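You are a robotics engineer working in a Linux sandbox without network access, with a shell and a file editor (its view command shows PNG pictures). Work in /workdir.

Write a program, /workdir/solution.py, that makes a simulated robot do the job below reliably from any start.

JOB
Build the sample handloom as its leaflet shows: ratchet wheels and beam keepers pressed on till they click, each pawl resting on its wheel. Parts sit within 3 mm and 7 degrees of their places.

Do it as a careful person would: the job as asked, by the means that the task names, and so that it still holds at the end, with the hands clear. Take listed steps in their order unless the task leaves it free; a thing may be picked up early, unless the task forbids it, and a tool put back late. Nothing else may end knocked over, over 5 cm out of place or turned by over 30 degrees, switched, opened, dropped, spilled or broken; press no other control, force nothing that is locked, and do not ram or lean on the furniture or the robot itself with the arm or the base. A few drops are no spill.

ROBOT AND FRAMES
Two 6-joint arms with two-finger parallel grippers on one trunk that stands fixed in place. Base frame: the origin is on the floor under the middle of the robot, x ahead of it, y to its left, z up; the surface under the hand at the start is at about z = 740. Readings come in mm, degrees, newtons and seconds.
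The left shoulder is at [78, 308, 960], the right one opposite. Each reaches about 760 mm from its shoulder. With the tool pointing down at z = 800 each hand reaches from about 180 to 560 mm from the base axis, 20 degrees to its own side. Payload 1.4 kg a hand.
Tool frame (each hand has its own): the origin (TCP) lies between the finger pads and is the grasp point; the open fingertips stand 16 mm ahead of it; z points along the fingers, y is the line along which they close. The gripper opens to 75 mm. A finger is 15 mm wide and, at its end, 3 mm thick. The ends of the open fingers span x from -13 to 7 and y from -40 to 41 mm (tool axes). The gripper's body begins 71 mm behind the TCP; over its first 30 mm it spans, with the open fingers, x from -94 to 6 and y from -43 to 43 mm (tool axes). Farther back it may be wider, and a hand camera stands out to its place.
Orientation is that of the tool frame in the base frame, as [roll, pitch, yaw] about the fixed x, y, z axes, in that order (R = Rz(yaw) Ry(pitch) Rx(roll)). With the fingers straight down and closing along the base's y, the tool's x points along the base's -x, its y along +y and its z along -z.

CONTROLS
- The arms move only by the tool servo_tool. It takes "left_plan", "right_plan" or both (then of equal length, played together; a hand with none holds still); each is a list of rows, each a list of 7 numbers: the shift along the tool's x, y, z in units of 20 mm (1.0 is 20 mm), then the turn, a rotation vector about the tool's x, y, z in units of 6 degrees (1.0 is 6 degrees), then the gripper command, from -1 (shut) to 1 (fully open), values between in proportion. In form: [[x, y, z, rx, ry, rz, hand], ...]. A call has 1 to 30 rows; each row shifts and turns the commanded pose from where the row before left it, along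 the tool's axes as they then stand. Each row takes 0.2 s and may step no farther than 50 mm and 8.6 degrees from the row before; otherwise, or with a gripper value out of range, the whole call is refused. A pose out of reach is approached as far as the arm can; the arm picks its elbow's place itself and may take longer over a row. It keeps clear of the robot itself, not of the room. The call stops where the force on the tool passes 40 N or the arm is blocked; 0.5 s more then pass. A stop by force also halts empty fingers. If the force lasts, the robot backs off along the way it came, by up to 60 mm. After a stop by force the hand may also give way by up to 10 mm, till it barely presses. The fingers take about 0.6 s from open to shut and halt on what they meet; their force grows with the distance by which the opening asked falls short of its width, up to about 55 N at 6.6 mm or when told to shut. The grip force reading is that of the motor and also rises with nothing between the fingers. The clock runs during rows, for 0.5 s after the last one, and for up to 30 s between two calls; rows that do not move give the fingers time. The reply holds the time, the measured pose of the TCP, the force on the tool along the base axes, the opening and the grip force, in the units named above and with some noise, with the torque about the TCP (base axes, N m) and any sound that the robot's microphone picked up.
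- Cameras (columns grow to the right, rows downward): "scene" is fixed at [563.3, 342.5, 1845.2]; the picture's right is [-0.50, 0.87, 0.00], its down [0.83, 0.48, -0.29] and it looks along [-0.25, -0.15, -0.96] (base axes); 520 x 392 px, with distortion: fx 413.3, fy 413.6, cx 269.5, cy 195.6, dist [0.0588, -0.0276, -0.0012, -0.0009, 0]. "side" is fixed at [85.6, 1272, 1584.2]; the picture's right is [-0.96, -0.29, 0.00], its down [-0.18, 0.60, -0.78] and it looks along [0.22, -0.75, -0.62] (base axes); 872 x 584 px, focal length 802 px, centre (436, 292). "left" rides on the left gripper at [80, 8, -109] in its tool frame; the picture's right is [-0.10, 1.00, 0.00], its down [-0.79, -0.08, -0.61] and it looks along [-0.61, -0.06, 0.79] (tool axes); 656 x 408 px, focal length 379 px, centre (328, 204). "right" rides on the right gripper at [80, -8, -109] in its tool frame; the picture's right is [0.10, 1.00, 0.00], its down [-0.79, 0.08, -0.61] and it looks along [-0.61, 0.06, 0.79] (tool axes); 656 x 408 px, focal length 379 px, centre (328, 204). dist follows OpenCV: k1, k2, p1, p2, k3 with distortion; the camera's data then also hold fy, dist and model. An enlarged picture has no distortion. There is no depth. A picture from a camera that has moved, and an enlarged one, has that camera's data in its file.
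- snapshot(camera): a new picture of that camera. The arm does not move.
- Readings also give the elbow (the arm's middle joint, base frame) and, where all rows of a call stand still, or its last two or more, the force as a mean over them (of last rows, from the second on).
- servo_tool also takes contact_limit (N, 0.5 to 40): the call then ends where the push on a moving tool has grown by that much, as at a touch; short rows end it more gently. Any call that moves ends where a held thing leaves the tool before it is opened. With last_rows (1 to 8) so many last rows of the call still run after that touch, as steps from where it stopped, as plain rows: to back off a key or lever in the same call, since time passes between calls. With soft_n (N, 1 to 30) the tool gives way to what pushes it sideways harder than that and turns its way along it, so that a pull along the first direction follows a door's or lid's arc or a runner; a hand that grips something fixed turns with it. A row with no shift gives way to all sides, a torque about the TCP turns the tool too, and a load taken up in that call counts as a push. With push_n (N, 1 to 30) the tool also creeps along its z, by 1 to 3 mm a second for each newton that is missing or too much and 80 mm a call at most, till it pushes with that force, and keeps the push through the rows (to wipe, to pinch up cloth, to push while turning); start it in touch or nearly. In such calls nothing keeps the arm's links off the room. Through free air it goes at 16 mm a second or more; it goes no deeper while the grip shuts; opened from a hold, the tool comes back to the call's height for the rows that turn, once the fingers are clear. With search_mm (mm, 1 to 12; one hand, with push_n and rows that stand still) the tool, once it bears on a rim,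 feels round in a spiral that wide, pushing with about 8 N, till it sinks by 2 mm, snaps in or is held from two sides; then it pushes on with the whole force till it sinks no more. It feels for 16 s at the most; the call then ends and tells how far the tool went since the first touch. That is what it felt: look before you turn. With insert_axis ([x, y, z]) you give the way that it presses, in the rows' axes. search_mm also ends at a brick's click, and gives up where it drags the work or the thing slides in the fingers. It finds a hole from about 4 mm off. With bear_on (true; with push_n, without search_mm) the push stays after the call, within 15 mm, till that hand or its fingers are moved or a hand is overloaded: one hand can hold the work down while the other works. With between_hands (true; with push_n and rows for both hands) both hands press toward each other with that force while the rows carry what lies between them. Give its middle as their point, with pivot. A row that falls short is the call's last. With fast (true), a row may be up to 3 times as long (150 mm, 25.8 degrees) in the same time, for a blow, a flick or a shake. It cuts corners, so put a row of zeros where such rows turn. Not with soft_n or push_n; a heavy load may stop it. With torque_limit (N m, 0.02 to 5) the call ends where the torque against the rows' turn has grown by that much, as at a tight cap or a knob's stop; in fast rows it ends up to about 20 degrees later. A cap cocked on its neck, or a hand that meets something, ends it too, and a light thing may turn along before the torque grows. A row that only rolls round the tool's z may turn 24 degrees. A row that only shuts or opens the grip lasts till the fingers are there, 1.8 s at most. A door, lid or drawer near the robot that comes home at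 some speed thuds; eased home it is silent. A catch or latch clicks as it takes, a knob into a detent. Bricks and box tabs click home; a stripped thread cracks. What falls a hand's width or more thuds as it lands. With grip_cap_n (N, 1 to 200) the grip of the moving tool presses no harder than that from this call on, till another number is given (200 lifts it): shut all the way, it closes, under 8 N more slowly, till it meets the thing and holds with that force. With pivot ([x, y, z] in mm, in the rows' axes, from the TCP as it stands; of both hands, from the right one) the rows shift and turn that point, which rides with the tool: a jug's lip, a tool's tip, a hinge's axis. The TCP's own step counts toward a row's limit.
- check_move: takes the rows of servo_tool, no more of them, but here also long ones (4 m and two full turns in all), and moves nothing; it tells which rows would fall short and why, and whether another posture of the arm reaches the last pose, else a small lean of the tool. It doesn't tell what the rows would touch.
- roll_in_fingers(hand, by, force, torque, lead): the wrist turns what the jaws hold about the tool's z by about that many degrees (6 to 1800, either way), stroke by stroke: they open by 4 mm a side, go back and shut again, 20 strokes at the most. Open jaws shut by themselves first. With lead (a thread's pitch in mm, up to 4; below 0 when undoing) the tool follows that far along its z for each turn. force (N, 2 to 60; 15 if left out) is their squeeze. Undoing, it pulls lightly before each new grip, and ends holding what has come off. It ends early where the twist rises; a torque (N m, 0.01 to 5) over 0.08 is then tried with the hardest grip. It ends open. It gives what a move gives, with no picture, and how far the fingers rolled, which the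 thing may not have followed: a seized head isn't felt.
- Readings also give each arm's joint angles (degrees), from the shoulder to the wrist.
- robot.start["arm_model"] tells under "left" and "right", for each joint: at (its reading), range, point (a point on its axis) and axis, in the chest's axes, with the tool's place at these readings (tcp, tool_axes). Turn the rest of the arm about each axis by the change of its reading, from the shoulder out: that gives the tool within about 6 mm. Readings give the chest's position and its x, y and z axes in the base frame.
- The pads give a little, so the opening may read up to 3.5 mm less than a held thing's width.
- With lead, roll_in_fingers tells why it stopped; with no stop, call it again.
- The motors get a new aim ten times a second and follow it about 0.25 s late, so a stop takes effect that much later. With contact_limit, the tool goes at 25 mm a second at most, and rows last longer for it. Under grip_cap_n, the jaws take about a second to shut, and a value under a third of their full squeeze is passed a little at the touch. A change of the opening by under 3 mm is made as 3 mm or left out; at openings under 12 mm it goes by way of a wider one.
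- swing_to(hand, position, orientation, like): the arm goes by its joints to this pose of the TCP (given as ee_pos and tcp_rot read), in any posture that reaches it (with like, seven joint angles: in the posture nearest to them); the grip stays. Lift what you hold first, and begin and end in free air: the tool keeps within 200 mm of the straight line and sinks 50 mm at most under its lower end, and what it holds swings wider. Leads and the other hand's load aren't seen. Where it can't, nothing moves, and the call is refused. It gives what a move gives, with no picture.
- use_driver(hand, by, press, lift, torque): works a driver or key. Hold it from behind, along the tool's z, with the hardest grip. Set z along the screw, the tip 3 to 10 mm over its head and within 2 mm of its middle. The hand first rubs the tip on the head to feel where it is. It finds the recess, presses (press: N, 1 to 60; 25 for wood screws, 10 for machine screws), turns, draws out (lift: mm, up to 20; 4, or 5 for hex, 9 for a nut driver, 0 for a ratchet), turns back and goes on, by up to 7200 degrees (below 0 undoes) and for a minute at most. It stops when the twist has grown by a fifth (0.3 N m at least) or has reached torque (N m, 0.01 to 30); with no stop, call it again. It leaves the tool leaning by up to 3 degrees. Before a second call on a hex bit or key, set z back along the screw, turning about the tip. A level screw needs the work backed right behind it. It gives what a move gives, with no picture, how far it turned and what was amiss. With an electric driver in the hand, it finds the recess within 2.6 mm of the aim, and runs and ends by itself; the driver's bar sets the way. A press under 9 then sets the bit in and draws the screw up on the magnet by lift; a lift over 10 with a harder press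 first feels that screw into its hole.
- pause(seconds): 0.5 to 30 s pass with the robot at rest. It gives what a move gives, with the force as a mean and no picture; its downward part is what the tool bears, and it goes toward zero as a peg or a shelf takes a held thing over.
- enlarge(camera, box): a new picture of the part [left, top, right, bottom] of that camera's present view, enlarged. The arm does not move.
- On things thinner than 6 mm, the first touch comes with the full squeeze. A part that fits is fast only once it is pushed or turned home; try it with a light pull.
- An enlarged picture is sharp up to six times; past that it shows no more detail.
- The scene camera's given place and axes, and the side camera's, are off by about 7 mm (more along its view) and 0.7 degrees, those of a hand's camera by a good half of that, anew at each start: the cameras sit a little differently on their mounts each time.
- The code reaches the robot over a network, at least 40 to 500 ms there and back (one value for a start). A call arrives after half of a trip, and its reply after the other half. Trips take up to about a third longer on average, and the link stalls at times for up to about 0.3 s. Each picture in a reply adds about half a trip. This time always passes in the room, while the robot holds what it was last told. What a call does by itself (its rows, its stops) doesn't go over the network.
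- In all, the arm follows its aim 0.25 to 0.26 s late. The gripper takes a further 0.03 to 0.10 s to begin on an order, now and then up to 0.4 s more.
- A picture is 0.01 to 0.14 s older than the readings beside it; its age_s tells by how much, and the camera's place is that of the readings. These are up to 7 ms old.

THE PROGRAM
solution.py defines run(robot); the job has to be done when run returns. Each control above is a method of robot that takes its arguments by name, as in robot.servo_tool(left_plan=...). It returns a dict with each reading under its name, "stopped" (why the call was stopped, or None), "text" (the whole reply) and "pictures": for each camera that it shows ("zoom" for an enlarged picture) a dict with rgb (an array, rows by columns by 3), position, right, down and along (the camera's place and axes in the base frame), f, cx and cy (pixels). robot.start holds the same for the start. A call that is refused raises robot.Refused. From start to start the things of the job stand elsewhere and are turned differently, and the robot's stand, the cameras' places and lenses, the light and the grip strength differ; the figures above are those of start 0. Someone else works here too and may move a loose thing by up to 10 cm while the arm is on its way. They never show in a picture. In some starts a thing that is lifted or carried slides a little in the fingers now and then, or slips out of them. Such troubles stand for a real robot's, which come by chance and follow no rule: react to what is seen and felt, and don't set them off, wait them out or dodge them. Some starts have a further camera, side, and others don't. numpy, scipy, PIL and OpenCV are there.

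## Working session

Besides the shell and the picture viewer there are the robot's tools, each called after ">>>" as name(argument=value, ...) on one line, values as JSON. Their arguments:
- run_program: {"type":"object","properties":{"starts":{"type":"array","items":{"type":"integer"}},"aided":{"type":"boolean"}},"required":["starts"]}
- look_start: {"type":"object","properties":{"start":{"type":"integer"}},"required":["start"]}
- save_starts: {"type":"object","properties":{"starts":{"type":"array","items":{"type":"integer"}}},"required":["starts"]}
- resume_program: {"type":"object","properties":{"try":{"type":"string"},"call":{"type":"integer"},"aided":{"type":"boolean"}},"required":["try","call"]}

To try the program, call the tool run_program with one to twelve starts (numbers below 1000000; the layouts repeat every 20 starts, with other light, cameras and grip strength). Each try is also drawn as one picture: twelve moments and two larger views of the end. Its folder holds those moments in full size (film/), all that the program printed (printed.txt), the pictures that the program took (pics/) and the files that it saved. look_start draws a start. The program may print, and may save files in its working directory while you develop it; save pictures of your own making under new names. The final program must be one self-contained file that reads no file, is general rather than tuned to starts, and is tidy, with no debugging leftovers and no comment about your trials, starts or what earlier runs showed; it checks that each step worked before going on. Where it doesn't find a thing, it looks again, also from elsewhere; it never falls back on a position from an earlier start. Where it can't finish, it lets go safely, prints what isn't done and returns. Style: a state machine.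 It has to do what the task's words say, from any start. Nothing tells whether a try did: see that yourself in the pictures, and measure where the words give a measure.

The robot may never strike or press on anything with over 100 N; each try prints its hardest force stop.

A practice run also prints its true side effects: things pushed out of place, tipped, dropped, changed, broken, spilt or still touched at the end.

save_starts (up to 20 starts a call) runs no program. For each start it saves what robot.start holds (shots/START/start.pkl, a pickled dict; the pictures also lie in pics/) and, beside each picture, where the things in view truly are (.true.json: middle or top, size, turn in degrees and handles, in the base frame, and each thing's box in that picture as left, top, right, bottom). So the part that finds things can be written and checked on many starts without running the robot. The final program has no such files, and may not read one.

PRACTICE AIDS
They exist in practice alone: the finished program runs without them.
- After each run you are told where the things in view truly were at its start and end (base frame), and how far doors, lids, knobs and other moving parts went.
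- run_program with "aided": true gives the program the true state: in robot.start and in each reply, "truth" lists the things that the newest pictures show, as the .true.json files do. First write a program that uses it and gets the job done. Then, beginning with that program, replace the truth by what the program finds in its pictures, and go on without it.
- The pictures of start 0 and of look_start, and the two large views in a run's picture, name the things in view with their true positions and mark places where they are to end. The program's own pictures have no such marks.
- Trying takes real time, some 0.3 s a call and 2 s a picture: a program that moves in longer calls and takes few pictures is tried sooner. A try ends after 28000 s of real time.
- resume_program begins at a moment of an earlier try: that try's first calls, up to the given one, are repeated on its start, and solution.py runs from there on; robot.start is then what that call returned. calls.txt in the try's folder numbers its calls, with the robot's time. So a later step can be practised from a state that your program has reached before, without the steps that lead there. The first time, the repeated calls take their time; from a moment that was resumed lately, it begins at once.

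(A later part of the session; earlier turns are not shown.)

```bash
cd /workdir && cat src/f_loom.py src/g_world.py
```

```text
# ---------------------------------------------------------------- the loom

U, V = 0, 1


class Fitting:
    """How a kind of part goes home, along way in the base's frame. U and V are the two directions across that way.

    The part leads with a point nose mm ahead of its origin. rims tells with how many mm to go it can land on
    something, and in which directions it is then to be swept. In each direction it comes leaning by slant degrees
    and aside mm from its middle, and its guides may give way by give mm. For the last short mm there is no room
    for the fingers."""

    def __init__(self, nose, rims, slant, aside, give=(0, 0), way=-Z, short=0.0, clicks=False):
        self.nose, self.rims, self.way, self.short, self.clicks = nose, rims, way, short, clicks
        self.slant, self.aside, self.give = (np.array(pair, float) for pair in (slant, aside, give))
        self.levels = np.array([max((left for left, axes in rims.items() if axis in axes), default=0) for axis in (U, V)])
        self.entry = max(rims) + 2


FITTINGS = {
    'side': Fitting(0, {14: (V, U)}, (1, 12), (3, 4)),
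    'post': Fitting(0, {17: (V, U)}, (8, 8), (4, 4)),
    'rail': Fitting(-18, {36: (V,), 18: (U,)}, (12, 0), (3.5, 0), (0, 4)),
    'beam': Fitting(0, {41: (V,), 30: (U,)}, (0, 0), (0, 0), (0, 3)),
    'wheel': Fitting(7, {17: (V, U)}, (0, -12), (0, 3), way=Y, short=7, clicks=True),
    'keeper': Fitting(17, {17: (U,)}, (12, 0), (4, 0), clicks=True),
    'pawl': Fitting(5, {16: (V, U)}, (0, -12), (0, 3), way=Y, short=4),
    'heddle': Fitting(0, {72.5: (U, V)}, (10, 2), (3.5, 2), (4, 4)),
    'shuttle': Fitting(5, {8: (U,)}, (8, 0), (4, 0)),
}


class Place:
    """Where a part belongs, in the base's frame."""

    def __init__(self, kind, T):
        self.kind, self.T, self.fitting = kind, T, FITTINGS[kind.split()[-1]]
        self.part, self.done = None, False


def leaflet_steps():
    upright = spun(X, 90)
    return [
        [Place('plain side', flat(0, 85, -14)), Place('pinned side', flat(0, -85, -14))],
        [Place('post', flat(0, 64, -17, 180)), Place('post', flat(0, -64, -17))]
        + mirrored(lambda s: Place('rail', flat(s * 128, 0, 30, 90))),
        [Place('cloth beam', flat(-85, 0, 40.6, 90)), Place('warp beam', flat(85, 0, 40.6, 90))],
        mirrored(lambda s: Place('wheel', pose((s * 85, -100, 40.6)) @ upright))
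        + [Place('keeper', flat(s * 85, t * 85, 66)) for t in (-1, 1) for s in (-1, 1)],
        mirrored(lambda s: Place('pawl', flat(s * 42, -100, 74, 90 - 90 * s) @ upright))
        + [Place('heddle', flat(0, 0, 20.5, 90)), Place('shuttle', flat(-35, 0, 88, 90))]]


class Hold:
    """A family of grips: the fingertips at one of the tips, closing along across, and pointing along towards
    after a lean about across. They open by gap a side, and only a hold that fits is used to put a part in."""

    def __init__(self, tips, across, towards, width, leans=range(-60, 61, 10), gap=7.0, fits=True, cost=0.0):
        self.width, self.gap, self.fits = width, gap, fits
        self.tools, self.costs = [], []
        for (rank, tip), lean, y in itertools.product(enumerate(tips), leans, (across, -across)):
            z = turn(across, lean) @ towards
            self.tools.append(pose(tip - TIP[2] * z, np.column_stack([np.cross(y, z), y, z])))
            self.costs.append(cost + 0.3 * rank + (lean / 70) ** 2)


class Kind:
    """The grips of a kind of part as tool poses in its frame, and the turns that leave it as it was."""

    def __init__(self, name, holds, alike):
        self.shape, self.alike = SHAPES[name], np.array(alike)
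        rows = [(T, cost, h.width, h.gap, h.fits) for h in holds for T, cost in zip(h.tools, h.costs)]
        tools, costs, widths, gaps, fits = (np.array(column) for column in zip(*rows))
        alone = Obstacles([Thing(name, self.shape, pose())])
        free = alone.room(hand_pieces(tools, widths + 2 * gaps)) > 1.5
        self.tools = (self.alike[:, None] @ tools[free]).reshape(-1, 4, 4)
        self.costs, self.widths, self.gaps, self.fits = (np.tile(a[free], len(alike)) for a in (costs, widths, gaps, fits))
        self.openings = self.widths + 2 * self.gaps


@functools.cache
def kind_of(name):
    same, half_turn = [pose()], [pose(), spun(Z, 180)]
    if name.endswith('side'):
        return Kind(name, [Hold([(0, 0, 77), (12, 0, 77), (-12, 0, 77)], Y, -Z, 12)], same)
    if name.endswith('beam'):
        tips = [(x, 0, -7) for x in (0, 20, -20, 40, -40)]
        return Kind(name, [Hold(tips, Y, -Z, 34 if name == 'cloth beam' else 40, range(-60, 61, 15), gap=5.0)],
                    [spun(X, a) for a in range(0, 360, 20)])
    if name == 'rail':
        return Kind(name, [Hold([(x, 0, 24) for x in (0, 25, -25)], Y, -Z, 10)], half_turn)
    if name == 'post':
        return Kind(name, [Hold([(0, 0, 88), (0, 0, 96)], X, -Z, 24),
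                           Hold([(0, 0, 40)], X, -Z, 24, (-90, -70, 70, 90), fits=False)], same)
    if name == 'heddle':
        return Kind(name, [Hold([(x, 0, 72) for x in (0, 25, -25)], Y, -Z, 10)], half_turn)
    if name == 'shuttle':
        return Kind(name, [Hold([(x, 0, -4) for x in (0, 20, -20, 40, -40)], Y, -Z, 27, gap=5.0)],
                    half_turn + [T @ spun(X, 180) for T in half_turn])
    if name == 'keeper':
        wide = range(-90, 91, 15)
        return Kind(name, [Hold([(0, 0, 2.5), (0, 0, 5), (8, 0, 4), (11, 0, 4)], Y, -Z, 15, wide, gap=5.0),
                           Hold([(0, 0, 2.5), (0, 0, 5), (0, 3, 6), (0, -3, 6)], X, -Z, 30, wide, gap=4.0, cost=0.3),
                           Hold([(0, y, -10) for y in (3, -3)], X, -Z, 12, (-120, -90, 90, 120), gap=5.0, fits=False)], half_turn)
    if name == 'wheel':
        return Kind(name, [Hold([(0, 0, -4)], Y, -Z, 44, (-40, -20, 0, 20, 40), gap=5.0, fits=False),
                           Hold([(10, 0, 0)], Z, -X, 14, (0,), gap=4.0)],
                    [spun(Z, a) @ spun(X, b) for a in np.arange(0, 360, 22.5) for b in (0, 180)])
    return Kind(name, [Hold([(0, 0, -2.5)], Y, -Z, 18, (-40, -20, 0, 20, 40), gap=5.0, fits=False),
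                       Hold([(44, 0, -2.5)], Y, -Z, 11, (-40, -20, 0, 20, 40), gap=5.0, fits=False, cost=0.5),
                       Hold([(26, -4, 0)], Z, -Y, 10, range(-45, 46, 15), gap=4.0)], [pose(), spun(X, 180)])


def rests_of(name):
    """The poses in which a part can lie on the level z = 0; in the first it is safe to put it down."""
    ups = {'post': (Z, X, -X, Y, -Y), 'keeper': (Z, -Z, (0, 1, 0.09), (0.88, 0, 0.47)), 'rail': (Z, Y), 'heddle': (Z, Y),
           'plain side': (Z, Y, -Y), 'pinned side': (Z, -Y, (0, 0.97, 0.23)), 'pawl': (Z, (-0.08, 1, 0))}.get(name, [Z])
    turned = [Rotation.align_vectors([Z], [unit(up)])[0].as_matrix() for up in ups]
    return [pose(-(SHAPES[name].corners @ R[2]).min() * Z, R) for R in turned]


class Leg:
    """One hand's share in moving a part: its grip, the part's pose at the end, and what happens there."""

    PLACE, PASS, PUT_DOWN = 'place', 'pass', 'put down'

    def __init__(self, arm, tool, width, gap, fits, end=None, ending=None):
        self.arm, self.tool, self.width, self.gap, self.fits = arm, tool, width, gap, fits
        self.opening, self.end, self.ending = width + 2 * gap, end, ending

    def until(self, end, ending):
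        return Leg(self.arm, self.tool, self.width, self.gap, self.fits, end, ending)


class Planner:
    """Finds the legs that take a part to its place: directly, from hand to hand, or by way of a put-down."""

    BACK, LIFT, STAND_OFF = 45.0, 45.0, 20.0
    PASSING, RESTING = 5.0, 7.0

    def __init__(self, arms, things, part, place, base):
        self.arms, self.part, self.kind = arms, part, kind_of(part.name)
        self.things = [t for t in things if t is not part]
        way, short = base[:3, :3] @ place.fitting.way, place.fitting.short
        self.goals = base @ place.T @ self.kind.alike
        self.short, self.out = -way * short, -way * (place.fitting.entry + self.STAND_OFF - short)
        fits, count = self.kind.fits, len(self.kind.tools)
        self.last_costs = {arm: np.full(count, np.inf) for arm in arms}
        self.last_ends = {arm: np.zeros((count, 4, 4)) for arm in arms}
        for arm in arms:
            self.last_costs[arm][fits], self.last_ends[arm][fits] = self.placing(
                arm, self.kind.tools[fits], self.kind.openings[fits])

    def ease(self, arm, tools, openings, away, most=150):
        """What it costs to work at each of some tool poses, to come along the fingers and to leave by away."""
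        qs = [arm.joints(T) for T in (tools, tools @ pose(-self.BACK * Z), shifted(tools, away))]
        cost = sum(strain(q) for q in qs) / 3 + 2.5 * (1 + tools[:, 2, 2])
        rows = np.argsort(cost)[:min(most, np.isfinite(cost).sum())]
        eased = np.full(len(cost), np.inf)
        if len(rows):
            room = Mover(arm, self.things, np.tile(openings[rows], 3)).room(np.vstack([q[rows] for q in qs]), 8.0)
            eased[rows] = cost[rows] + cramped(room.reshape(3, -1).min(0))
        return eased

    def picking(self, arm, T, costs=0.0):
        """For each grip, the cost of picking the part up from the pose T, on top of the given costs."""
        costs, kind = costs + self.kind.costs, self.kind
        ks = np.isfinite(costs)
        costs[ks] += self.ease(arm, T @ kind.tools[ks], kind.openings[ks], self.LIFT * Z, 300)
        return costs

    def placing(self, arm, tools, openings):
        """For each of some grips: the cost of putting the part in with it, and the part's pose then."""
        every = (shifted(self.goals, self.short) @ tools[:, None]).reshape(-1, 4, 4)
        _, first, back = np.unique((every.reshape(-1, 16) @ np.sqrt(np.arange(16))).round(4), True, True)
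        cost = self.ease(arm, every[first], np.repeat(openings, len(self.goals))[first], self.out)
        cost = cost[back].reshape(len(tools), -1)
        return cost.min(1), self.goals[cost.argmin(1)]

    def leg(self, arm, k):
        kind = self.kind
        return Leg(arm, kind.tools[k], kind.widths[k], kind.gaps[k], kind.fits[k], self.last_ends[arm][k], Leg.PLACE)

    def plan(self, held=None):
        """The cost and the legs, beginning with the leg held if the part is in a hand already."""
        if held:
            cost, end = self.placing(held.arm, held.tool[None], np.array([held.opening]))
            firsts, plans = [(0.0, held)], [(cost[0] if held.fits else np.inf, [held.until(end[0], Leg.PLACE)])]
        else:
            firsts, plans = [], []
            for arm in self.arms:
                costs = self.picking(arm, self.part.T)
                firsts += [(costs[k], self.leg(arm, k)) for k in np.argsort(costs)[:25] if np.isfinite(costs[k])]
                costs = costs + self.last_costs[arm]
                plans.append((costs.min(), [self.leg(arm, costs.argmin())]))
        for planning in (self.passing, self.resting):
            plans += planning(firsts, min(cost for cost, _ in plans))
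        cost, legs = min(plans, key=lambda plan: plan[0])
        return cost, legs if np.isfinite(cost) else []

    def passing(self, firsts, limit):
        pairs, plans = [], []
        for cost, leg in firsts:
            taker = next(a for a in self.arms if a is not leg.arm)
            costs = cost + self.PASSING + self.kind.costs + self.last_costs[taker]
            ks = np.argsort(costs)[:min(200, (costs < limit).sum())]
            if len(ks):
                costs = costs[ks] + cramped(self.between_hands(leg, ks) - 1)
                pairs += [(costs[i], leg, self.leg(taker, ks[i])) for i in np.argsort(costs)[:5]]
        for cost, giving, taking in sorted(pairs, key=lambda pair: pair[0])[:40]:
            if cost + 0.5 < limit:
                effort, end = self.meeting(giving, taking)
                plans.append((cost + effort, [giving.until(end, Leg.PASS), taking]))
                limit = min(limit, cost + effort)
        return plans

    def between_hands(self, leg, ks):
        """The room between the hand of a leg and hands with the grips ks, either of them open."""
        kind, rooms = self.kind, []
        for mine, theirs in ((leg.width, kind.openings), (leg.opening, kind.widths)):
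            hand = [Thing('hand', shape, T[0]) for shape, T in hand_pieces(leg.tool[None], mine)]
            rooms.append(Obstacles(hand).room(hand_pieces(kind.tools[ks], theirs[ks]), 8.0))
        return np.minimum(*rooms)

    def meeting(self, giving, taking):
        """The cost of the best pose at which to pass the part on, and that pose."""
        poses = meeting_poses()
        qs = [[leg.arm.joints(poses @ leg.tool @ pose(-back * Z)) for back in (0, self.BACK)] for leg in (giving, taking)]
        cost = sum(strain(q) + (q[:, 3:] ** 2).sum(1) / 12000 for pair in qs for q in pair) / 2
        for k in np.argsort(cost)[:min(8, np.isfinite(cost).sum())]:
            giver, taker = giving.arm.body(qs[0][0][k], giving.opening), taking.arm.pieces(qs[1][0][k], taking.opening)
            rooms = [Obstacles(giver).room(taker[4:]), Obstacles(giver[4:]).room(taker[:4]),
                     Mover(giving.arm, self.things, giving.opening, self.part, inv(giving.tool)).room([qs[0][0][k]]),
                     Mover(taking.arm, self.things, taking.opening).room([qs[1][0][k]])]
            if min(rooms) > 12:
                return cost[k], poses[k]
        return np.inf, None

    def spots(self, count=500):
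        """Poses in which the part can be left on a tray or on the base."""
        rng, shape, rest = np.random.default_rng(0), self.kind.shape, rests_of(self.part.name)[0]
        floors = [t.T @ pose(rng.uniform(t.shape.low, t.shape.high) * (1, 1, 0) + FLOORS[t.name] * Z)
                  for t in self.things if t.name in FLOORS for _ in range(count)]
        spots = np.array([T @ spun(Z, rng.uniform(0, 360)) @ rest @ self.kind.alike[rng.integers(len(self.kind.alike))]
                          for T in floors])
        spots = spots[Obstacles(self.things).room([(shape, shifted(spots, 8 * Z))], 8.0) > 7.5]
        under = apply(spots, shape.corners[np.argsort(shape.corners[:, 0])[::1 + len(shape.corners) // 16]])
        under[:, :, 2] = under[:, :, 2].min(1, keepdims=True) - 3
        borne = [t.shape.depth(apply(inv(t.T), under.reshape(-1, 3))) < 0 for t in self.things if t.name in FLOORS]
        return spots[np.any(borne, 0).reshape(len(spots), -1).all(1)]

    def resting(self, firsts, limit):
        if not firsts or limit < self.RESTING + 2:
            return []
        spots, plans = self.spots(), []

        def rough(arm, tools, costs):
            at = (spots[:, None] @ tools).reshape(-1, 4, 4)
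            return (strain(arm.joints(at)) + 2.5 * (1 + at[:, 2, 2])).reshape(len(spots), -1).T + costs[:, None]
        lasts = {arm: np.argsort(costs + self.kind.costs)[:60] for arm, costs in self.last_costs.items()}
        putting = np.vstack([rough(leg.arm, leg.tool[None], np.array([cost])) for cost, leg in firsts])
        taking = np.vstack([rough(arm, self.kind.tools[ks], self.last_costs[arm][ks]) for arm, ks in lasts.items()])
        total = putting.min(0) + taking.min(0)
        for k in np.argsort(total)[:min(10, np.isfinite(total).sum())]:
            options = [firsts[i] for i in np.argsort(putting[:, k])[:3]]
            costs = [cost + self.ease(leg.arm, (spots[k] @ leg.tool)[None], np.array([leg.opening]), self.LIFT * Z)[0]
                     for cost, leg in options]
            cost = min(costs) + min(self.picking(arm, spots[k], self.last_costs[arm]).min() for arm in self.arms)
            plans.append((cost + self.RESTING, [options[np.argmin(costs)][1].until(spots[k], Leg.PUT_DOWN)]))
        return plans


def cramped(room):
    """What it costs to work with so little room."""
    return np.where(room > 0.8, 4 / np.maximum(room, 0.8) - 0.5, np.inf)


@functools.cache
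def meeting_poses(count=5000):
    poses = np.tile(np.eye(4), (count, 1, 1))
    poses[:, :3, :3] = Rotation.random(count, 0).as_matrix()
    poses[:, :3, 3] = np.random.default_rng(0).uniform((330, -90, 930), (470, 90, 1020), (count, 3))
    return poses
# ---------------------------------------------------------------- what is where

class World:
    """The arms and the things as far as they are known, and the ways of looking at them."""

    def __init__(self, robot):
        self.robot = robot
        self.arms = [Arm(robot, name) for name in ('left', 'right')]
        self.trunk = Thing('trunk', TRUNK, pose())
        self.things = [Thing('table', SHAPES['table'], flat(0, 0, TABLE)), self.trunk, Thing('shoulders', SHOULDERS, pose())]
        self.overhead = camera_pose(robot.start['pictures']['scene'])
        self.built = {}

    def named(self, name):
        return [t for t in self.things if t.name == name]

    @property
    def base(self):
        return self.named('base')[0]

    @property
    def holders(self):
        return [t for t in self.things if t.name in FLOORS]

    def riders(self, holder):
        return [holder] + [t for t in self.things if t.holder is holder]

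    def other(self, arm):
        return next(a for a in self.arms if a is not arm)

    def bodies(self):
        return [t for arm in self.arms for t in arm.body()]

    def mover(self, arm, opening=None):
        things = self.things + self.other(arm).body()
        return Mover(arm, things, max(arm.opening, arm.asked) if opening is None else opening, arm.load, arm.grip)

    def travel(self, arm, q):
        arm.watching = False
        arm.play(self.mover(arm).rows(arm.aim, q))
        if apart(arm.tool, arm.aimed)[0] > 12:
            arm.aim = arm.q

    def reach(self, arm, tool):
        """Takes the tool from anywhere to a pose in free air."""
        arm.local = np.eye(4)
        q = arm.joints(tool)
        if not np.isfinite(strain(q)):
            raise Setback('out of reach')
        self.travel(arm, q)

    def park(self, arm):
        arm.local = np.eye(4)
        if np.abs(arm.aim - arm.parked).max() > 1:
            self.travel(arm, arm.parked)

    def zoomed(self, camera, T, point=None, size=None):
        """A view from a camera at T: all of it, or the part that is size mm high round a point."""
        whole = View(self.robot.start['pictures'][camera], T)
        middle, extent = whole.size / 2, whole.size
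        if point is not None:
            middle, depth = whole.project(point)
            extent = whole.size * np.clip(size * whole.f / depth / whole.size[1], 1 / 6, 1)
        corner = np.clip(middle - extent / 2, 0, whole.size - extent)
        reply = self.robot.enlarge(camera=camera, box=np.r_[corner, corner + extent].round().astype(int).tolist())
        return View(reply['pictures']['zoom'], T)

    def sliding(self, holder, shift, degrees):
        return Freedom(self.riders(holder), apply(holder.T, holder.shape.middle), (shift, shift, 0), (0, 0, degrees))

    def find_big(self, view, name, yaws):
        """Looks all over the table for a tray, the base or the leaflet, and takes it in with what it holds."""
        group = [(SHAPES[name], pose())] + [(SHAPES[kind], T) for kind, T in PACKING.get(name, [])]
        known, level, options = self.things + self.bodies(), TABLE - SHAPES[name].low[2], []
        found = [T for _, T in hunt(view, group, known, (520, 250, level), (350, 750), 8, yaws, 24)]
        taken = [apply(t.T, t.shape.middle)[:2] for t in self.holders]
        for T in [T for T in found if all(np.linalg.norm(apply(T, group[0][0].middle)[:2] - p) > 200 for p in taken)][:4]:
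            T = hunt(view, group, known, T[:3, 3], (60, 60), 4, heading(T) + np.arange(-8, 9, 2), 1)[0][1]
            holder = Thing(name, SHAPES[name], T)
            things = [holder] + [Thing(kind, SHAPES[kind], T @ local, holder) for kind, local in PACKING.get(name, [])]
            fit = Fit([view], things, known + things,
                      [Freedom(things, T[:3, 3], (8, 8, 0), (0, 0, 2)), Freedom(things, T[:3, 3], (0, 0, 6), (0.6, 0.6, 0))], 24)
            lying = flat(*holder.T[:2, 3], level, heading(holder.T)) @ inv(holder.T)
            for thing in things:
                thing.T = lying @ thing.T
            if fit.support[holder] > 0.4:
                options.append((fit.score, things))
        if not options:
            raise Setback(f'the {name} is not to be seen')
        self.things += max(options, key=lambda option: option[0])[1]

    def survey(self):
        """Finds the big things in the picture from above, and that camera's true pose with them."""
        del self.things[3:]
        whole = self.zoomed('scene', self.overhead)
        for name, yaws in (('fittings tray', range(0, 360, 8)), ('base', range(0, 180, 8)),
                           ('frame tray', range(0, 360, 8)), ('leaflet', range(-48, 49, 8))):
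            self.find_big(whole, name, yaws)
        views = [whole] + [self.zoomed('scene', self.overhead, apply(t.T, t.shape.middle), 380) for t in self.holders]
        big, middle = self.holders + self.named('leaflet'), self.base.T[:3, 3]
        freedoms = [Freedom(views + self.things[3:], middle, (12, 12, 0), (0, 0, 0.7)),
                    Freedom(views, middle, (0, 0, 10), (0.7, 0.7, 0))]
        Fit(views, big + [self.trunk], self.things + self.bodies(), freedoms + [self.sliding(t, 4, 1) for t in big], 64)
        self.overhead = whole.T

    def vantage(self, arm, point, bearing, slope, distance):
        """The tool pose from which the hand's camera sees a point past the fingers; bearing is from the arm's foot."""
        x, y = point[:2] - arm.nominal[:2, 3]
        R = turn(Z, math.degrees(math.atan2(y, x)) + bearing) @ turn(Y, slope - 69) @ DOWN
        return pose(point - R @ (distance * turn(Y, -21) @ Z + arm.mount[:3, 3]), R)

    def calibrate(self, arm):
        """Finds where the camera sits on the hand by the fingers, and the arm's errors by the things."""
        tray = self.named('frame tray' if arm.side > 0 else 'fittings tray')[0]
        near, far = apply(tray.T, tray.shape.middle), self.base.T[:3, 3]
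        shots = [(0.5, 0, 55), (0.0, 0, 75), (0.2, 75, 65), (0.2, -75, 65), (1.0, 0, 50), (0.4, 45, 45), (0.4, -45, 45),
                 (0.0, 0, 40)]
        fingers, nominal, pictures = arm.body()[:3], arm.mount, []
        for thing in fingers:
            thing.T = inv(arm.tool) @ thing.T
        for share, bearing, slope in shots:
            qs = arm.joints(np.array([self.vantage(arm, near + share * (far - near), bearing, slope, d) for d in (400, 450, 500)]))
            qs = qs[np.isfinite(strain(qs))]
            lower = arm.joints(shifted(arm.links(qs)[3], (20, 0, -45)))
            qs = qs[self.mover(arm).room(np.where(np.isfinite(lower), lower, qs)) > 15] if len(qs) else qs
            if len(qs):
                self.travel(arm, qs[0])
                pictures.append(self.robot.snapshot(camera=arm.name)['pictures'][arm.name])
                views = [View(p, nominal) for p in pictures]
                Fit(views, fingers[:2], fingers, [Freedom(views, nominal[:3, 3], (1.9, 1.9, 4), 0.25, nominal[:3, :3])], 16)
                arm.mount = views[0].T
                view = View(pictures[-1], arm.tool @ arm.mount)
                riding = self.riding(arm, view)
                seen = self.holders + [t for t in self.things if t.name.endswith(('side', 'beam'))]
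                fit = Fit([view], seen, self.things + riding.members[1:] + self.other(arm).body(), [riding], 100, 150)
                if fit.share(seen) > 0.5:
                    arm.learn(view.T, riding.basis @ fit.spread @ riding.basis.T)
        if len(arm.sightings) < 3:
            raise Setback(f'the {arm.name} camera does not show the things')

    @staticmethod
    def riding(arm, view):
        """The freedom of a hand's camera, with all that rides with it."""
        freedom = Freedom([view] + arm.body()[:3] + ([arm.load] if arm.load else []), arm.tool[:3, 3], 1, 1)
        freedom.basis = arm.camera_doubt()
        return freedom

    def watch(self, arm, point, things):
        """Brings a free hand to where its camera shows some things round a point, from another side than the other's."""
        arm.local, other, options = np.eye(4), self.other(arm), []
        stands = itertools.product(range(-60, 61, 20), (12, 25, 38, 52), (320, 400, 480, 560, 640))
        qs = arm.joints(np.array([self.vantage(arm, point, *stand) for stand in stands]))
        qs = qs[strain(qs) < 2]
        qs = qs[self.mover(arm).room(qs, 24.0) > 23] if len(qs) else qs
        points = [apply(t.T, t.shape.points) for t in things]
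        points = [p[np.argsort(np.linalg.norm(p - point, axis=1))[:360:8]] for p in points]
        screens, sight = self.things + other.body(), unit(point - (other.tool @ other.mount)[:3, 3])
        for q in qs:
            eye = (arm.links(q)[3, 0] @ arm.mount)[:3, 3]
            seen = [(cast(eye, p - eye, screens, lambda t: t.shape.fringe)[0] > 0.997).mean() + 0.02 for p in points]
            across = np.linalg.norm(np.cross(unit(point - eye), sight))
            options.append((seen[0] * np.mean(seen[1:]) * across / (1 + strain(q) + np.abs(q - arm.aim).max() / 200), q))
        if options:
            self.travel(arm, max(options, key=lambda option: option[0])[1])
            arm.watching = True

    def look(self, arm, parts=(), freedoms=(), starts=12, close=None):
        """Fits the trays, the loom, the hand's load and some more parts to a picture from the hand.

        The part close is also looked at from above, and by the other hand if that is watching."""
        views = [View(self.robot.snapshot(camera=arm.name)['pictures'][arm.name], arm.tool @ arm.mount)]
        riding, tool, other = self.riding(arm, views[0]), arm.tool, self.other(arm)
        freedoms = [riding, *freedoms] + [self.sliding(t, 1.5, 0.4) for t in self.holders]
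        parts = list(dict.fromkeys([*parts, *self.holders, *self.built]))
        if close:
            field = apply(close.T, close.shape.middle), close.shape.reach + 170
            views.append(self.zoomed('scene', self.overhead, *field))
            if other.watching:
                views.append(self.zoomed(other.name, other.tool @ other.mount, *field))
                freedoms.append(self.riding(other, views[-1]))
        if arm.load:
            slipped = untwist(arm.grip @ inv(arm.flush), np.zeros(3)) * (1, 0, 1, 0, 1, 0)
            arm.load.T = tool @ twist(slipped, np.zeros(3)) @ arm.flush
            freedoms.append(Freedom([arm.load], tool[:3, 3], (1.5, 0.4, 1.5), (0.5, 3, 0.5), tool[:3, :3]))
            parts.append(arm.load)
        fit = Fit(views, parts, self.things + riding.members[1:4] + arm.body()[3:] + other.body(), freedoms, starts, 160)
        for seeing, view in zip((arm, other), views[::2]):
            seeing.local = view.T @ inv(seeing.camera(seeing.q, seeing.errors))
        if arm.load:
            arm.grip = inv(arm.tool) @ arm.load.T
        return fit
```

```bash
cd /workdir && cat src/h_build.py
```

```text
# ---------------------------------------------------------------- putting a part in

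class Insertion:
    """Leads the part in an arm's hand to its seat. Places are told as U, V and the way left to go.

    The arm is too soft to hit a narrow guide at once. So the part lands leaning and a little aside, with its low
    edge over the opening, and is swept across under a light press till that edge meets the guide's wall."""

    LIGHT, FIRM, PUSH = 3.5, 8.0, 4.5
    HOVER, ASTRAY, ATTEMPTS = 8.0, 7.0, 8

    def __init__(self, world, arm, fitting, seat):
        self.world, self.arm, self.fitting, self.seat, self.part = world, arm, fitting, seat, arm.load
        self.nose = fitting.nose * fitting.way @ seat[:3, :3]
        self.guides = [t for t, T in world.built.items() if gaps(self.part.shape, t.shape, (inv(T) @ seat)[None])[0] < 1.5]
        self.signs, self.steep, self.leaning, self.shift = np.ones(2), 1.0, np.zeros(2, bool), np.zeros(3)

    @property
    def seated(self):
        return shifted(self.world.base.T @ self.seat, self.shift)

    @property
    def frame(self):
        way = self.fitting.way
        return pose(apply(self.seated, self.nose), self.world.base.T[:3, :3] @ np.column_stack([X, np.cross(X, way), -way]))

    @property
    def spot(self):
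        return -self.fitting.aside * self.signs * self.leaning

    def tool(self, across, left):
        """The tool's pose for the part at a place, with its present lean."""
        u, v = np.radians(self.fitting.slant * self.signs * self.leaning * self.steep)
        return self.frame @ pose((*across, left), rot((-v, u, 0))) @ inv(self.frame) @ self.seated @ inv(self.arm.grip)

    def where(self, tool=None):
        return apply(inv(self.frame) @ (self.arm.tool if tool is None else tool) @ self.arm.grip, self.nose)

    def compliance(self):
        axes = self.frame[:3, :3]
        return axes.T @ self.arm.compliance(apply(self.frame, self.where())) @ axes

    def lag(self, press):
        """How far the aim has to lie beyond the part to press it with so many newtons."""
        return 2.5 + press / np.linalg.inv(self.compliance())[2, 2]

    def lead(self, across, left):
        self.arm.slide(self.tool(across, left), step=2.5)

    def bear(self, press, push=(0, 0), across=None):
        """Presses the part along its way and pushes it across, in newtons."""
        at = self.where()
        across = at[:2] if across is None else across
        self.arm.bear(self.tool(across, at[2]), apply(self.frame, at), self.frame[:3, :3] @ (*push, -press))

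    def leans(self):
        """The ways of leaning the part, as signs and steepness, the roomiest first."""
        fitting, mover, options = self.fitting, self.world.mover(self.arm), []
        self.leaning = np.ones(2, bool)
        for steep, *signs in itertools.product((1.0, 0.5), *[(-1, 1) if slant > 0 else (-1,) for slant in fitting.slant]):
            self.signs, self.steep = np.array(signs), steep
            qs = self.arm.joints(np.array([self.tool(self.spot * share, fitting.entry + 5) for share in (0, 1)]))
            if np.isfinite(strain(qs)).all():
                options.append(((strain(qs) + cramped(mover.room(qs, 8.0) + 3)).sum() - 7 * steep, signs, steep))
        if not options:
            raise Setback('there is no room to lean the part')
        return [(np.array(signs), steep) for cost, signs, steep in sorted(options) if cost <= min(options)[0] + 3]

    def measure(self):
        """Looks how the part and its guides stand to each other."""
        world, mouth = self.world, apply(self.frame, (0, 0, self.fitting.entry))
        for guide in self.guides:
            guide.T = world.base.T @ world.built[guide]
        plays = [Freedom([t], t.T[:3, 3], (0.5, 0.5, 0.3), 0.5) for t in self.guides]
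        if world.look(self.arm, freedoms=plays, starts=24, close=self.part).support[self.part] < 0.35:
            raise Setback(f'the {self.part.name} is not in the fingers as it was')
        shifts = [apply(t.T @ inv(world.base.T @ world.built[t]), mouth) - mouth for t in self.guides]
        self.shift = np.mean(shifts or [np.zeros(3)], 0)

    def hover(self):
        """Brings the part before its guide as the cameras see it."""
        self.leaning, left = np.ones(2, bool), self.fitting.entry + self.HOVER
        self.arm.settle(self.tool(self.spot, left + 3), 2.0)
        self.measure()
        self.arm.settle(self.tool(self.spot, left), 1.5)

    def descend(self, press):
        """Moves the part on till it stalls under a press, steering it while it is free. Tells how far it has to go."""
        fitting, at, aim = self.fitting, self.where(), self.where(self.arm.aimed)
        start, across, left = at[2], aim[:2], aim[2]
        while at[2] > fitting.short + (1 if fitting.short else -3):
            self.leaning &= at[2] > fitting.levels - 4
            if at[2] < start - 5:
                press = self.FIRM if at[2] < min(fitting.rims) - 4 else self.LIGHT
            lag, most = at[2] - left, self.lag(press)
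            if lag > max(most - 1.5, 4):
                break
            if lag < 3.5:
                across = self.spot + np.clip(across + 0.6 * (self.spot - at[:2]) - self.spot, -3, 3)
                left -= np.clip(min(abs(left - level) for level in (*fitting.rims, fitting.short)) / 2, 3, 12)
            else:
                left = max(left - 8, at[2] - max(most, 5.5))
            self.lead(across, left)
            at = self.where()
        return at[2]

    def sweep(self, axis, sign, beyond):
        """Pushes the part across till it sinks or stays at least so far beyond its middle, and sets it upright."""
        way, softness, give = np.eye(2)[axis] * sign, self.compliance()[axis, axis], self.fitting.give[axis]
        start = at = self.where()
        for offset in np.arange(5, 40, 4):
            before = at
            self.bear(self.LIGHT, offset / softness * way, start[:2])
            at = self.where()
            stays = at[:2] @ way > beyond + give and (at - before)[:2] @ way < 1.5
            hard = offset - (at - start)[:2] @ way > min(self.PUSH * softness, 22)
            if at[2] < start[2] - 3.5 or stays or hard or at[:2] @ way > self.ASTRAY + give - 2:
                break
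        self.leaning[axis] = False
        self.lead(at[:2] + way, at[2] - self.lag(self.LIGHT))

    def attempt(self):
        """Lands the part and sweeps it over each rim that stops it. Tells whether it got home."""
        fitting = self.fitting
        queues = {rim: [(axes[k:], sign, beyond) for sign, beyond in ((1, 0.5), (-1, -1), (1, 2.5)) for k in range(len(axes))]
                  for rim, axes in fitting.rims.items()}
        self.hover()
        left = self.descend(self.LIGHT)
        while (np.abs(self.where()[:2]) < self.ASTRAY + fitting.give).all():
            if left < fitting.short + (5 if fitting.clicks and not fitting.short else 2.5):
                return True
            rim = min(queues, key=lambda level: abs(level - left))
            if not queues[rim] or left > rim + 9:
                break
            axes, sign, beyond = queues[rim].pop(0)
            self.leaning[list(axes)] = sign > 0 and left > rim - 2.5
            self.sweep(axes[0], sign * self.signs[axes[0]], beyond)
            left = self.descend(self.FIRM)
        return False

    def back_off(self):
        self.bear(0)
        self.lead(self.where()[:2], self.fitting.entry + self.HOVER)

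    def go_home(self):
        for self.signs, self.steep in itertools.islice(itertools.cycle(self.leans()), self.ATTEMPTS):
            if self.attempt():
                return
            self.back_off()
        raise Setback(f'the {self.part.name} does not go in')

    def snap(self):
        """Presses ever harder till the part clicks."""
        for press in (12, 17, 22, 28, 34):
            if not self.arm.clicked:
                self.bear(press)

    def ease(self):
        """Takes the strain off the arm, so that it does not spring when the fingers open."""
        self.leaning[:] = False
        self.bear(0 if self.fitting.short else 2, across=self.where()[:2] * (self.fitting.give == 0))


# ---------------------------------------------------------------- the job

class Builder:
    """The state machine: each state does one thing, checks it, and returns the next state."""

    def __init__(self, robot):
        self.world = World(robot)
        self.steps = leaflet_steps()
        self.place, self.legs, self.giving, self.insertion = None, [], None, None

    def run(self, state):
        while state:
            state = state()

    @property
    def part(self):
        return self.place.part

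    def rise(self):
        for arm in self.world.arms:
            self.world.travel(arm, np.r_[arm.q[0], arm.parked[1:5], arm.q[5]])
            self.world.park(arm)
        return self.survey

    def survey(self):
        self.world.survey()
        return self.calibrate

    def calibrate(self):
        for arm in self.world.arms:
            self.world.calibrate(arm)
            self.world.park(arm)
        return self.lay_out

    def lay_out(self):
        base = self.world.base
        if base.T[:2, 1] @ (1, 0.6) < 0:
            base.T = base.T @ spun(Z, 180)
        return self.choose

    def choose(self):
        self.place = next((p for step in self.steps for p in step if not p.done), None)
        if not self.place:
            return None
        self.place.part = next(t for t in self.world.named(self.place.kind) if t not in self.world.built)
        return self.plan

    def plan(self):
        world = self.world
        held = next((leg for leg in self.legs if leg.arm.load), None)
        if held:
            held.tool = inv(held.arm.grip)
        _, self.legs = Planner(world.arms, world.things, self.part, self.place, world.base.T).plan(held)
        if not self.legs:
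            raise Setback(f'no way to bring the {self.part.name} to its place')
        if not held:
            return self.spot
        return {Leg.PLACE: self.carry, Leg.PASS: self.offer, Leg.PUT_DOWN: self.put_down}[self.legs[0].ending]

    def spot(self):
        """Brings the open hand before the part and looks where exactly that is."""
        world, leg, part = self.world, self.legs[0], self.part
        arm, offered = leg.arm, world.other(leg.arm).load
        if not offered:
            world.park(world.other(arm))
        before = leg.tool @ pose(-Planner.BACK * Z)
        arm.jaws(OPEN if world.mover(arm, OPEN).room([arm.joints(part.T @ before)])[0] > 5 else leg.opening)
        world.reach(arm, part.T @ before)
        for _ in range(3):
            middle = apply(part.T, part.shape.middle)
            play = Freedom([part], middle, 0.8, 1.5) if offered else Freedom([part], middle, (2.5, 2.5, 0.7), (1, 1, 3))
            fit = world.look(arm, [part], [play], 24)
            if fit.support[part] < 0.35:
                raise Setback(f'the {part.name} is not where it was')
            if apart(arm.tool, part.T @ before)[0] < 4:
                return self.grasp
            arm.settle(part.T @ before, 2.0)
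        raise Setback(f'the hand does not get to the {part.name}')

    def grasp(self):
        world, leg, part = self.world, self.legs[0], self.part
        arm, goal = leg.arm, part.T @ leg.tool
        arm.jaws(leg.opening)
        arm.settle(goal @ pose(-18 * Z), 1.5)
        arm.settle(goal)
        arm.jaws(0)
        if not -5 < arm.opening - leg.width < 2.5:
            raise Setback(f'the fingers missed the {part.name}')
        giver = world.other(arm)
        arm.take(part, inv(leg.tool))
        if giver.load:
            giver.let_go(self.giving.opening)
        else:
            arm.slide(shifted(arm.aimed, Planner.LIFT * Z), step=8.0)
        arm.carry()
        return self.weigh

    def weigh(self):
        """Looks how the part sits in the fingers."""
        self.world.look(self.legs[0].arm, starts=24)
        return self.plan

    def offer(self):
        leg = self.legs[0]
        self.world.reach(leg.arm, leg.end @ leg.tool)
        self.world.look(leg.arm)
        self.giving = self.legs.pop(0)
        return self.spot

    def put_down(self):
        world, leg, part = self.world, self.legs[0], self.part
        arm = leg.arm
        world.park(world.other(arm))
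        world.reach(arm, shifted(leg.end, Planner.LIFT * Z) @ leg.tool)
        world.look(arm)
        arm.settle(shifted(leg.end, 8 * Z) @ inv(arm.grip))
        arm.slide(shifted(arm.aimed, -14 * Z), step=3.0)
        arm.slide(shifted(arm.tool, -2 * Z), step=5.0)
        arm.let_go(leg.opening)
        part.holder = min(world.holders, key=lambda t: t.shape.depth(apply(inv(t.T), [part.T[:3, 3]]))[0])
        return self.plan

    def carry(self):
        world, leg = self.world, self.legs[0]
        self.insertion = Insertion(world, leg.arm, self.place.fitting, inv(world.base.T) @ leg.end)
        world.park(world.other(leg.arm))
        world.reach(leg.arm, self.insertion.tool((0, 0), self.place.fitting.entry + Planner.STAND_OFF))
        world.look(leg.arm, starts=24)
        mouth = apply(self.insertion.frame, (0, 0, self.place.fitting.entry))
        world.watch(world.other(leg.arm), mouth, [self.part, *(self.insertion.guides or [world.base])])
        return self.insert

    def insert(self):
        insertion = self.insertion
        insertion.arm.clicked = False
        insertion.go_home()
        if insertion.fitting.clicks and not insertion.fitting.short:
            insertion.snap()
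        return self.release

    def release(self):
        leg = self.legs.pop(0)
        self.insertion.ease()
        leg.arm.let_go(leg.opening)
        self.part.T, self.part.holder = self.world.base.T @ self.insertion.seat, self.world.base
        return self.check

    def check(self):
        world, part, arm = self.world, self.part, self.insertion.arm
        fit = world.look(arm, [part], [Freedom([part], part.T[:3, 3], 1.5, 2)], 24, close=part)
        distance, turned = apart(part.T, world.base.T @ self.insertion.seat)
        log('   placed', distance, turned)
        if fit.support[part] < 0.35 or distance > 3 or turned > 6:
            raise Setback(f'the {part.name} is not in its place')
        part.T = world.base.T @ self.insertion.seat
        world.built[part] = self.insertion.seat
        self.place.done = True
        return self.choose


def run(robot):
    builder = Builder(robot)
    builder.run(builder.rise)
```

```bash
cd /workdir && cat src/c_vision.py
```

```text
# ---------------------------------------------------------------- seeing

class Thing:
    """A shape with a pose in the base frame; holder is the tray or base that it rests on."""

    def __init__(self, name, shape, T, holder=None):
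        self.name, self.shape, self.T, self.holder = name, shape, T, holder


class View:
    """A picture with the pose T of its camera (x right, y down, z ahead)."""

    def __init__(self, picture, T):
        self.T, self.f = T, picture['f']
        self.centre = np.array([picture['cx'], picture['cy']]) - 0.5
        self.rgb = cv2.GaussianBlur(picture['rgb'].astype(np.float32), (0, 0), 0.7)
        self.size = np.array(self.rgb.shape[1::-1])

    @property
    def eye(self):
        return self.T[:3, 3]

    def project(self, points):
        local = (np.asarray(points, float) - self.eye) @ self.T[:3, :3]
        return self.centre + self.f * local[..., :2] / np.maximum(local[..., 2:], 1.0), local[..., 2]

    def rays(self, pixels):
        flat_part = (np.asarray(pixels, float) - self.centre) / self.f
        return np.concatenate([flat_part, np.ones_like(flat_part[..., :1])], -1) @ self.T[:3, :3].T

    def on_level(self, pixels, z):
        rays = self.rays(pixels)
        return self.eye + rays * (z - self.eye[2]) / rays[..., 2:]

    def shows(self, pixels, border=3):
        return ((pixels > border) & (pixels < self.size - 1 - border)).all(-1)

    def sample(self, pixels):
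        return cv2.remap(self.rgb, pixels.astype(np.float32), None, cv2.INTER_LINEAR,
                         borderMode=cv2.BORDER_REPLICATE)


def cast(eye, rays, things, grow=lambda thing: 0.0):
    """For each ray: where it first meets one of the things, and the colour there."""
    nearest, colours = np.full(len(rays), np.inf), np.zeros(len(rays), int)
    ways = unit(rays)
    for thing in things:
        R = thing.T[:3, :3]
        local_eye = (eye - thing.T[:3, 3]) @ R
        to_middle = R @ (thing.shape.middle - local_eye)
        near = np.flatnonzero(to_middle @ to_middle - (ways @ to_middle) ** 2 < (thing.shape.reach + 3) ** 2)
        if len(near):
            at, solid = thing.shape.hit(local_eye, rays[near] @ R, grow(thing))
            closer = (at < nearest[near]) & (at > 0)
            nearest[near[closer]] = at[closer]
            colours[near[closer]] = np.array([s.colour for s in thing.shape.solids])[solid[closer]]
    return nearest, colours


def chroma(rgb):
    """Hue and saturation as two numbers that shadows hardly change."""
    logs = np.log(rgb + 6.0)
    return logs[..., 1:] - logs[..., :1]


def likeness(rgb, colour):
    """From 0 to 1: how well rgb fits a colour of the palette."""
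    model = PALETTE[colour]
    off = chroma(rgb) - model[..., :2]
    first = (off * model[..., 2:4]).sum(-1)
    second = (off * model[..., 4:6]).sum(-1)
    return np.exp(-0.5 * (first ** 2 + second ** 2))


class Freedom:
    """An uncertain motion of some things and views; each column of basis is one sigma of it."""

    def __init__(self, members, pivot, shift, tilt, axes=np.eye(3)):
        self.members, self.pivot = list(members), np.array(pivot, float)
        sigmas = np.r_[np.broadcast_to(shift, 3), np.radians(np.broadcast_to(tilt, 3))]
        self.basis = (np.kron(np.eye(2), axes) * sigmas)[:, sigmas > 0]

    def move(self, amounts):
        motion = twist(self.basis @ amounts, self.pivot)
        for member in self.members:
            member.T = motion @ member.T

    def speeds(self, points):
        """How each point moves with each column: points by 3 by columns."""
        arms = (points - self.pivot)[:, None, :]
        return (self.basis[:3].T + np.cross(self.basis[3:].T, arms)).transpose(0, 2, 1)


class Marks:
    """Points on the edges of one thing that a view shows, and the edges found across them."""

    PEAKS = 6

    def __init__(self, view, thing, scene, most):
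        self.view, self.thing, self.scene = view, thing, scene
        points, tangents = thing.shape.outline(apply(inv(thing.T), view.eye))
        points, tangents = apply(thing.T, points), tangents @ thing.T[:3, :3].T
        pixels, depth = view.project(points)
        ahead = view.project(points + 0.1 * tangents)[0] - pixels
        pace = np.linalg.norm(ahead, axis=1) * 10 * thing.shape.spacing
        keep = np.flatnonzero((depth > 40) & view.shows(pixels) & (pace > 0.25 * thing.shape.spacing * view.f / depth))
        keep = keep[(keep * 0.618034) % 1 < pace[keep] / 4]
        keep = keep[(keep * 0.414214) % 1 < 3 * most / max(len(keep), 1)]
        first = cast(view.eye, points[keep] - view.eye, scene, lambda t: -0.1 if t is thing else t.shape.fringe)[0]
        keep = keep[first > 1 - 1.0 / depth[keep]]
        keep = keep[(keep * 0.732051) % 1 < most / max(len(keep), 1)]
        self.points, self.pixels, self.depth = points[keep], pixels[keep], depth[keep]
        self.tangent = unit(ahead[keep]) if len(keep) else ahead[keep]
        self.normal = self.tangent[:, ::-1] * [-1, 1]
        self.noise = np.hypot(0.6, 0.2 * view.f / self.depth)

    def pull(self):
        """Pixels across the edge for each mm that a point moves."""
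        back = -(self.normal * (self.pixels - self.view.centre)).sum(1, keepdims=True)
        return np.hstack([self.normal * self.view.f, back]) / self.depth[:, None] @ self.view.T[:3, :3].T

    def slopes(self, freedoms):
        pull, columns = self.pull(), []
        for freedom in freedoms:
            sign = (self.thing in freedom.members) - (self.view in freedom.members)
            columns.append(sign * np.einsum('ni,nik->nk', pull, freedom.speeds(self.points)))
        return np.hstack(columns)

    def search(self, reach):
        """Finds the likeliest edges up to reach pixels to either side of each point."""
        view, reach = self.view, int(reach) + 4
        steps = np.arange(-reach, reach + 1)
        line = self.pixels[:, None] + steps[:, None] * self.normal[:, None]
        rgb = sum(view.sample(line + k * self.tangent[:, None]) for k in (-3, -1, 1, 3)) / 4
        change = np.linalg.norm(rgb[:, 2:] - rgb[:, :-2], axis=2)
        strength = (change / (rgb[:, 1:-1].mean(2) + 30))[:, 2:-2]
        left, middle, right = change[:, 1:-3], change[:, 2:-2], change[:, 3:-1]
        weight = strength ** 2 / (strength ** 2 + 0.07 ** 2) * (0.7 + 0.3 * np.minimum(strength / 0.4, 1))
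        weight *= (middle > left) & (middle >= right) & view.shows(line[:, 3:-3])
        self.sides = [cast(view.eye, view.rays(self.pixels + k * self.normal), self.scene)[1] for k in (-2.5, 2.5)]
        for colours, beside in zip(self.sides, (rgb[:, :-6], rgb[:, 6:])):
            weight *= 0.12 + 0.88 * likeness(beside, colours[:, None])
        offset = steps[3:-3] + 0.5 * (left - right) / np.minimum(left - 2 * middle + right, -1e-3)
        best = np.argsort(-weight * (1.3 - np.abs(steps[3:-3]) / reach), axis=1)[:, :self.PEAKS]
        self.offsets, self.weights = (np.take_along_axis(a, best, 1) for a in (offset, weight))


class Fit:
    """Moves the freedoms till the things' edges lie on the edges in the views.

    scene holds everything that may hide an edge; support tells afterwards, for each thing, the share
    of its edge points that found an edge, and count how many of them were in view."""

    ALIKE = 5.0

    def __init__(self, views, things, scene, freedoms, starts=48, most=260):
        self.freedoms = freedoms
        self.cuts = np.cumsum([0] + [f.basis.shape[1] for f in freedoms])
        self.amounts, self.spread = np.zeros(self.cuts[-1]), np.eye(self.cuts[-1])
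        self.support, self.count, self.score = dict.fromkeys(things, 0.0), dict.fromkeys(things, 0), 0.0
        for scale, tries in ((1.0, starts), (0.25, starts // 4), (0.0, 0)):
            self.marks = [m for m in (Marks(v, t, scene, most) for v in views for t in things) if len(m.points)]
            if self.marks:
                self.settle(scale, tries + 1)

    def settle(self, scale, tries):
        slopes = [m.slopes(self.freedoms) for m in self.marks]
        for marks, J in zip(self.marks, slopes):
            doubt = np.percentile(np.linalg.norm(J, axis=1), 85)
            marks.search(np.clip(3 * scale * doubt + 4 * marks.noise.mean(), 5, 110))
        J = np.vstack(slopes)
        offsets, weights, noise = (np.concatenate([getattr(m, a) for m in self.marks]).astype(np.float32)
                                   for a in ('offsets', 'weights', 'noise'))
        doubt = scale * np.linalg.norm(J, axis=1)

        def match(steps, width):
            miss = offsets - (steps @ J.T).astype(np.float32)[:, :, None]
            near = weights * np.exp(-0.5 * np.minimum((miss / width[:, None].astype(np.float32)) ** 2, 50))
            total = near.sum(2)
            merit = np.log1p(near.max(2) / 0.15).sum(1) / self.ALIKE - 0.5 * ((self.amounts + steps) ** 2).sum(1)
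            return (near * miss).sum(2) / (total + 1e-9), total / (total + 0.15), merit

        steps = np.random.default_rng(0).normal(size=(8 * tries, J.shape[1])) * scale
        steps = steps[np.argsort(-match(steps, noise + 0.3 * doubt)[2])[:tries]]
        steps[0] = 0
        for stage, share in enumerate((0.35, 0.25, 0.18, 0.12, 0.08, 0.05, 0.03, 0.015, 0, 0, 0)):
            width = 1.3 * noise + share * doubt
            miss, trust, merit = match(steps, width)
            if stage in (4, 7):
                best = np.argsort(-merit)[:max(1, len(steps) // 2)]
                steps, miss, trust = steps[best], miss[best], trust[best]
            weighted = (trust / (self.ALIKE * (0.7 * width) ** 2))[:, None, :] * J.T
            firm = weighted @ J + np.eye(J.shape[1])
            steps = steps + np.linalg.solve(firm, weighted @ miss[:, :, None] - (self.amounts + steps)[:, :, None])[..., 0]
        miss, trust, merit = match(steps, 1.3 * noise)
        best = merit.argmax()
        self.amounts, self.spread, self.score = self.amounts + steps[best], np.linalg.inv(firm[best]), merit[best]
        for freedom, amounts in zip(self.freedoms, np.split(steps[best], self.cuts[1:-1])):
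            freedom.move(amounts)
        cuts = np.cumsum([len(m.points) for m in self.marks])[:-1]
        for marks, misses, trusts in zip(self.marks, np.split(miss[best], cuts), np.split(trust[best], cuts)):
            marks.miss, marks.trust = misses, trusts
        for thing in self.support:
            found = np.concatenate([m.trust > 0.55 for m in self.marks if m.thing is thing] + [[]])
            self.support[thing], self.count[thing] = found.sum() / max(len(found), 1), len(found)

    def share(self, things):
        """The support of some things together."""
        return sum(self.support[t] * self.count[t] for t in things) / max(sum(self.count[t] for t in things), 1)

    def doubt(self, thing, other, point):
        """Covariance of where a point of thing lies against other."""
        speeds = np.hstack([((thing in f.members) - (other in f.members)) * f.speeds(np.array([point]))[0]
                            for f in self.freedoms])
        return speeds @ self.spread @ speeds.T




def stencil(group, T, eye, level, cell, half):
    """The colours of a group of shapes at the pose T, as the eye sees them against a level, round T."""
    labels = np.zeros((2 * half + 1, 2 * half + 1), np.uint8)
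    solids = [(apply(T @ local, s.corners), s.colour) for shape, local in group for s in shape.solids]
    for corners, colour in sorted(solids, key=lambda s: s[0][:, 2].max()):
        cells = ((eye + (corners - eye) * (level - eye[2]) / (corners[:, 2:] - eye[2]) - T[:3, 3])[:, :2] / cell + half)
        cv2.fillConvexPoly(labels, cv2.convexHull((cells * 8).astype(np.int32)), int(colour), shift=3)
    return labels


def hunt(view, group, screens, centre, span, cell, yaws, count):
    """Scores and poses of the likeliest places, by its colours, of a group of shapes that stands level.

    It is sought up to span from centre in x and y, wherever the screens don't hide the view."""
    corners = np.vstack([apply(local, shape.corners) for shape, local in group])
    half = int(1.25 * np.linalg.norm(corners, axis=1).max() / cell) + 4
    level = centre[2] + corners[:, 2].mean()
    steps = [cell * np.arange(-n, n + 1) for n in (np.array(span) / cell).astype(int) + half]
    points = np.stack(np.broadcast_arrays(centre[0] + steps[0], centre[1] + steps[1][:, None], level), -1)
    pixels, depth = view.project(points)
    seen = view.shows(pixels) & (depth > 40)
    seen[seen] = cast(view.eye, points[seen] - view.eye, screens, lambda t: max(t.shape.fringe, 0))[0] > 1
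    rgb = view.sample(pixels)
    colours = {s.colour for shape, _ in group for s in shape.solids} - {ANY, METAL}
    light = np.log((rgb.mean(2) + 5) / (np.median(rgb.mean(2)[seen]) + 5)) if seen.any() else 0.0
    votes = {c: likeness(rgb, c) * (np.clip(4 * SHADES[c] * light - 0.6, 0, 1) if c in SHADES else 1) for c in colours}
    votes = {c: ((vote - 0.4) * seen).astype(np.float32) for c, vote in votes.items()}
    found = []
    for yaw in yaws:
        labels = stencil(group, flat(*centre, yaw), view.eye, level, cell, half)
        rim = cv2.dilate(labels, np.ones((3, 3), np.uint8), iterations=3) * (labels == 0)
        score, total = 0.0, 0.0
        for colour in colours:
            for sign, cells in ((1, labels == colour), (-2, rim == colour)):
                if cells.any():
                    kernel = cells.astype(np.float32) * np.float32(sign / math.sqrt(cells.sum()))
                    score, total = score + cv2.matchTemplate(votes[colour], kernel, cv2.TM_CCORR), total + np.abs(kernel).sum()
        peaks = np.argwhere(score >= cv2.dilate(score, np.ones((7, 7), np.uint8)))
        for i, j in peaks[np.argsort(-score[tuple(peaks.T)])[:count]]:
            found.append((2 * score[i, j] / total, flat(*points[i + half, j + half, :2], centre[2], yaw)))
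    best = []
    for score, T in sorted(found, key=lambda f: -f[0]):
        if len(best) < count and all(apart(T, other)[0] > 6 * cell or apart(T, other)[1] > 40 for _, other in best):
            best.append((score, T))
    return best
```

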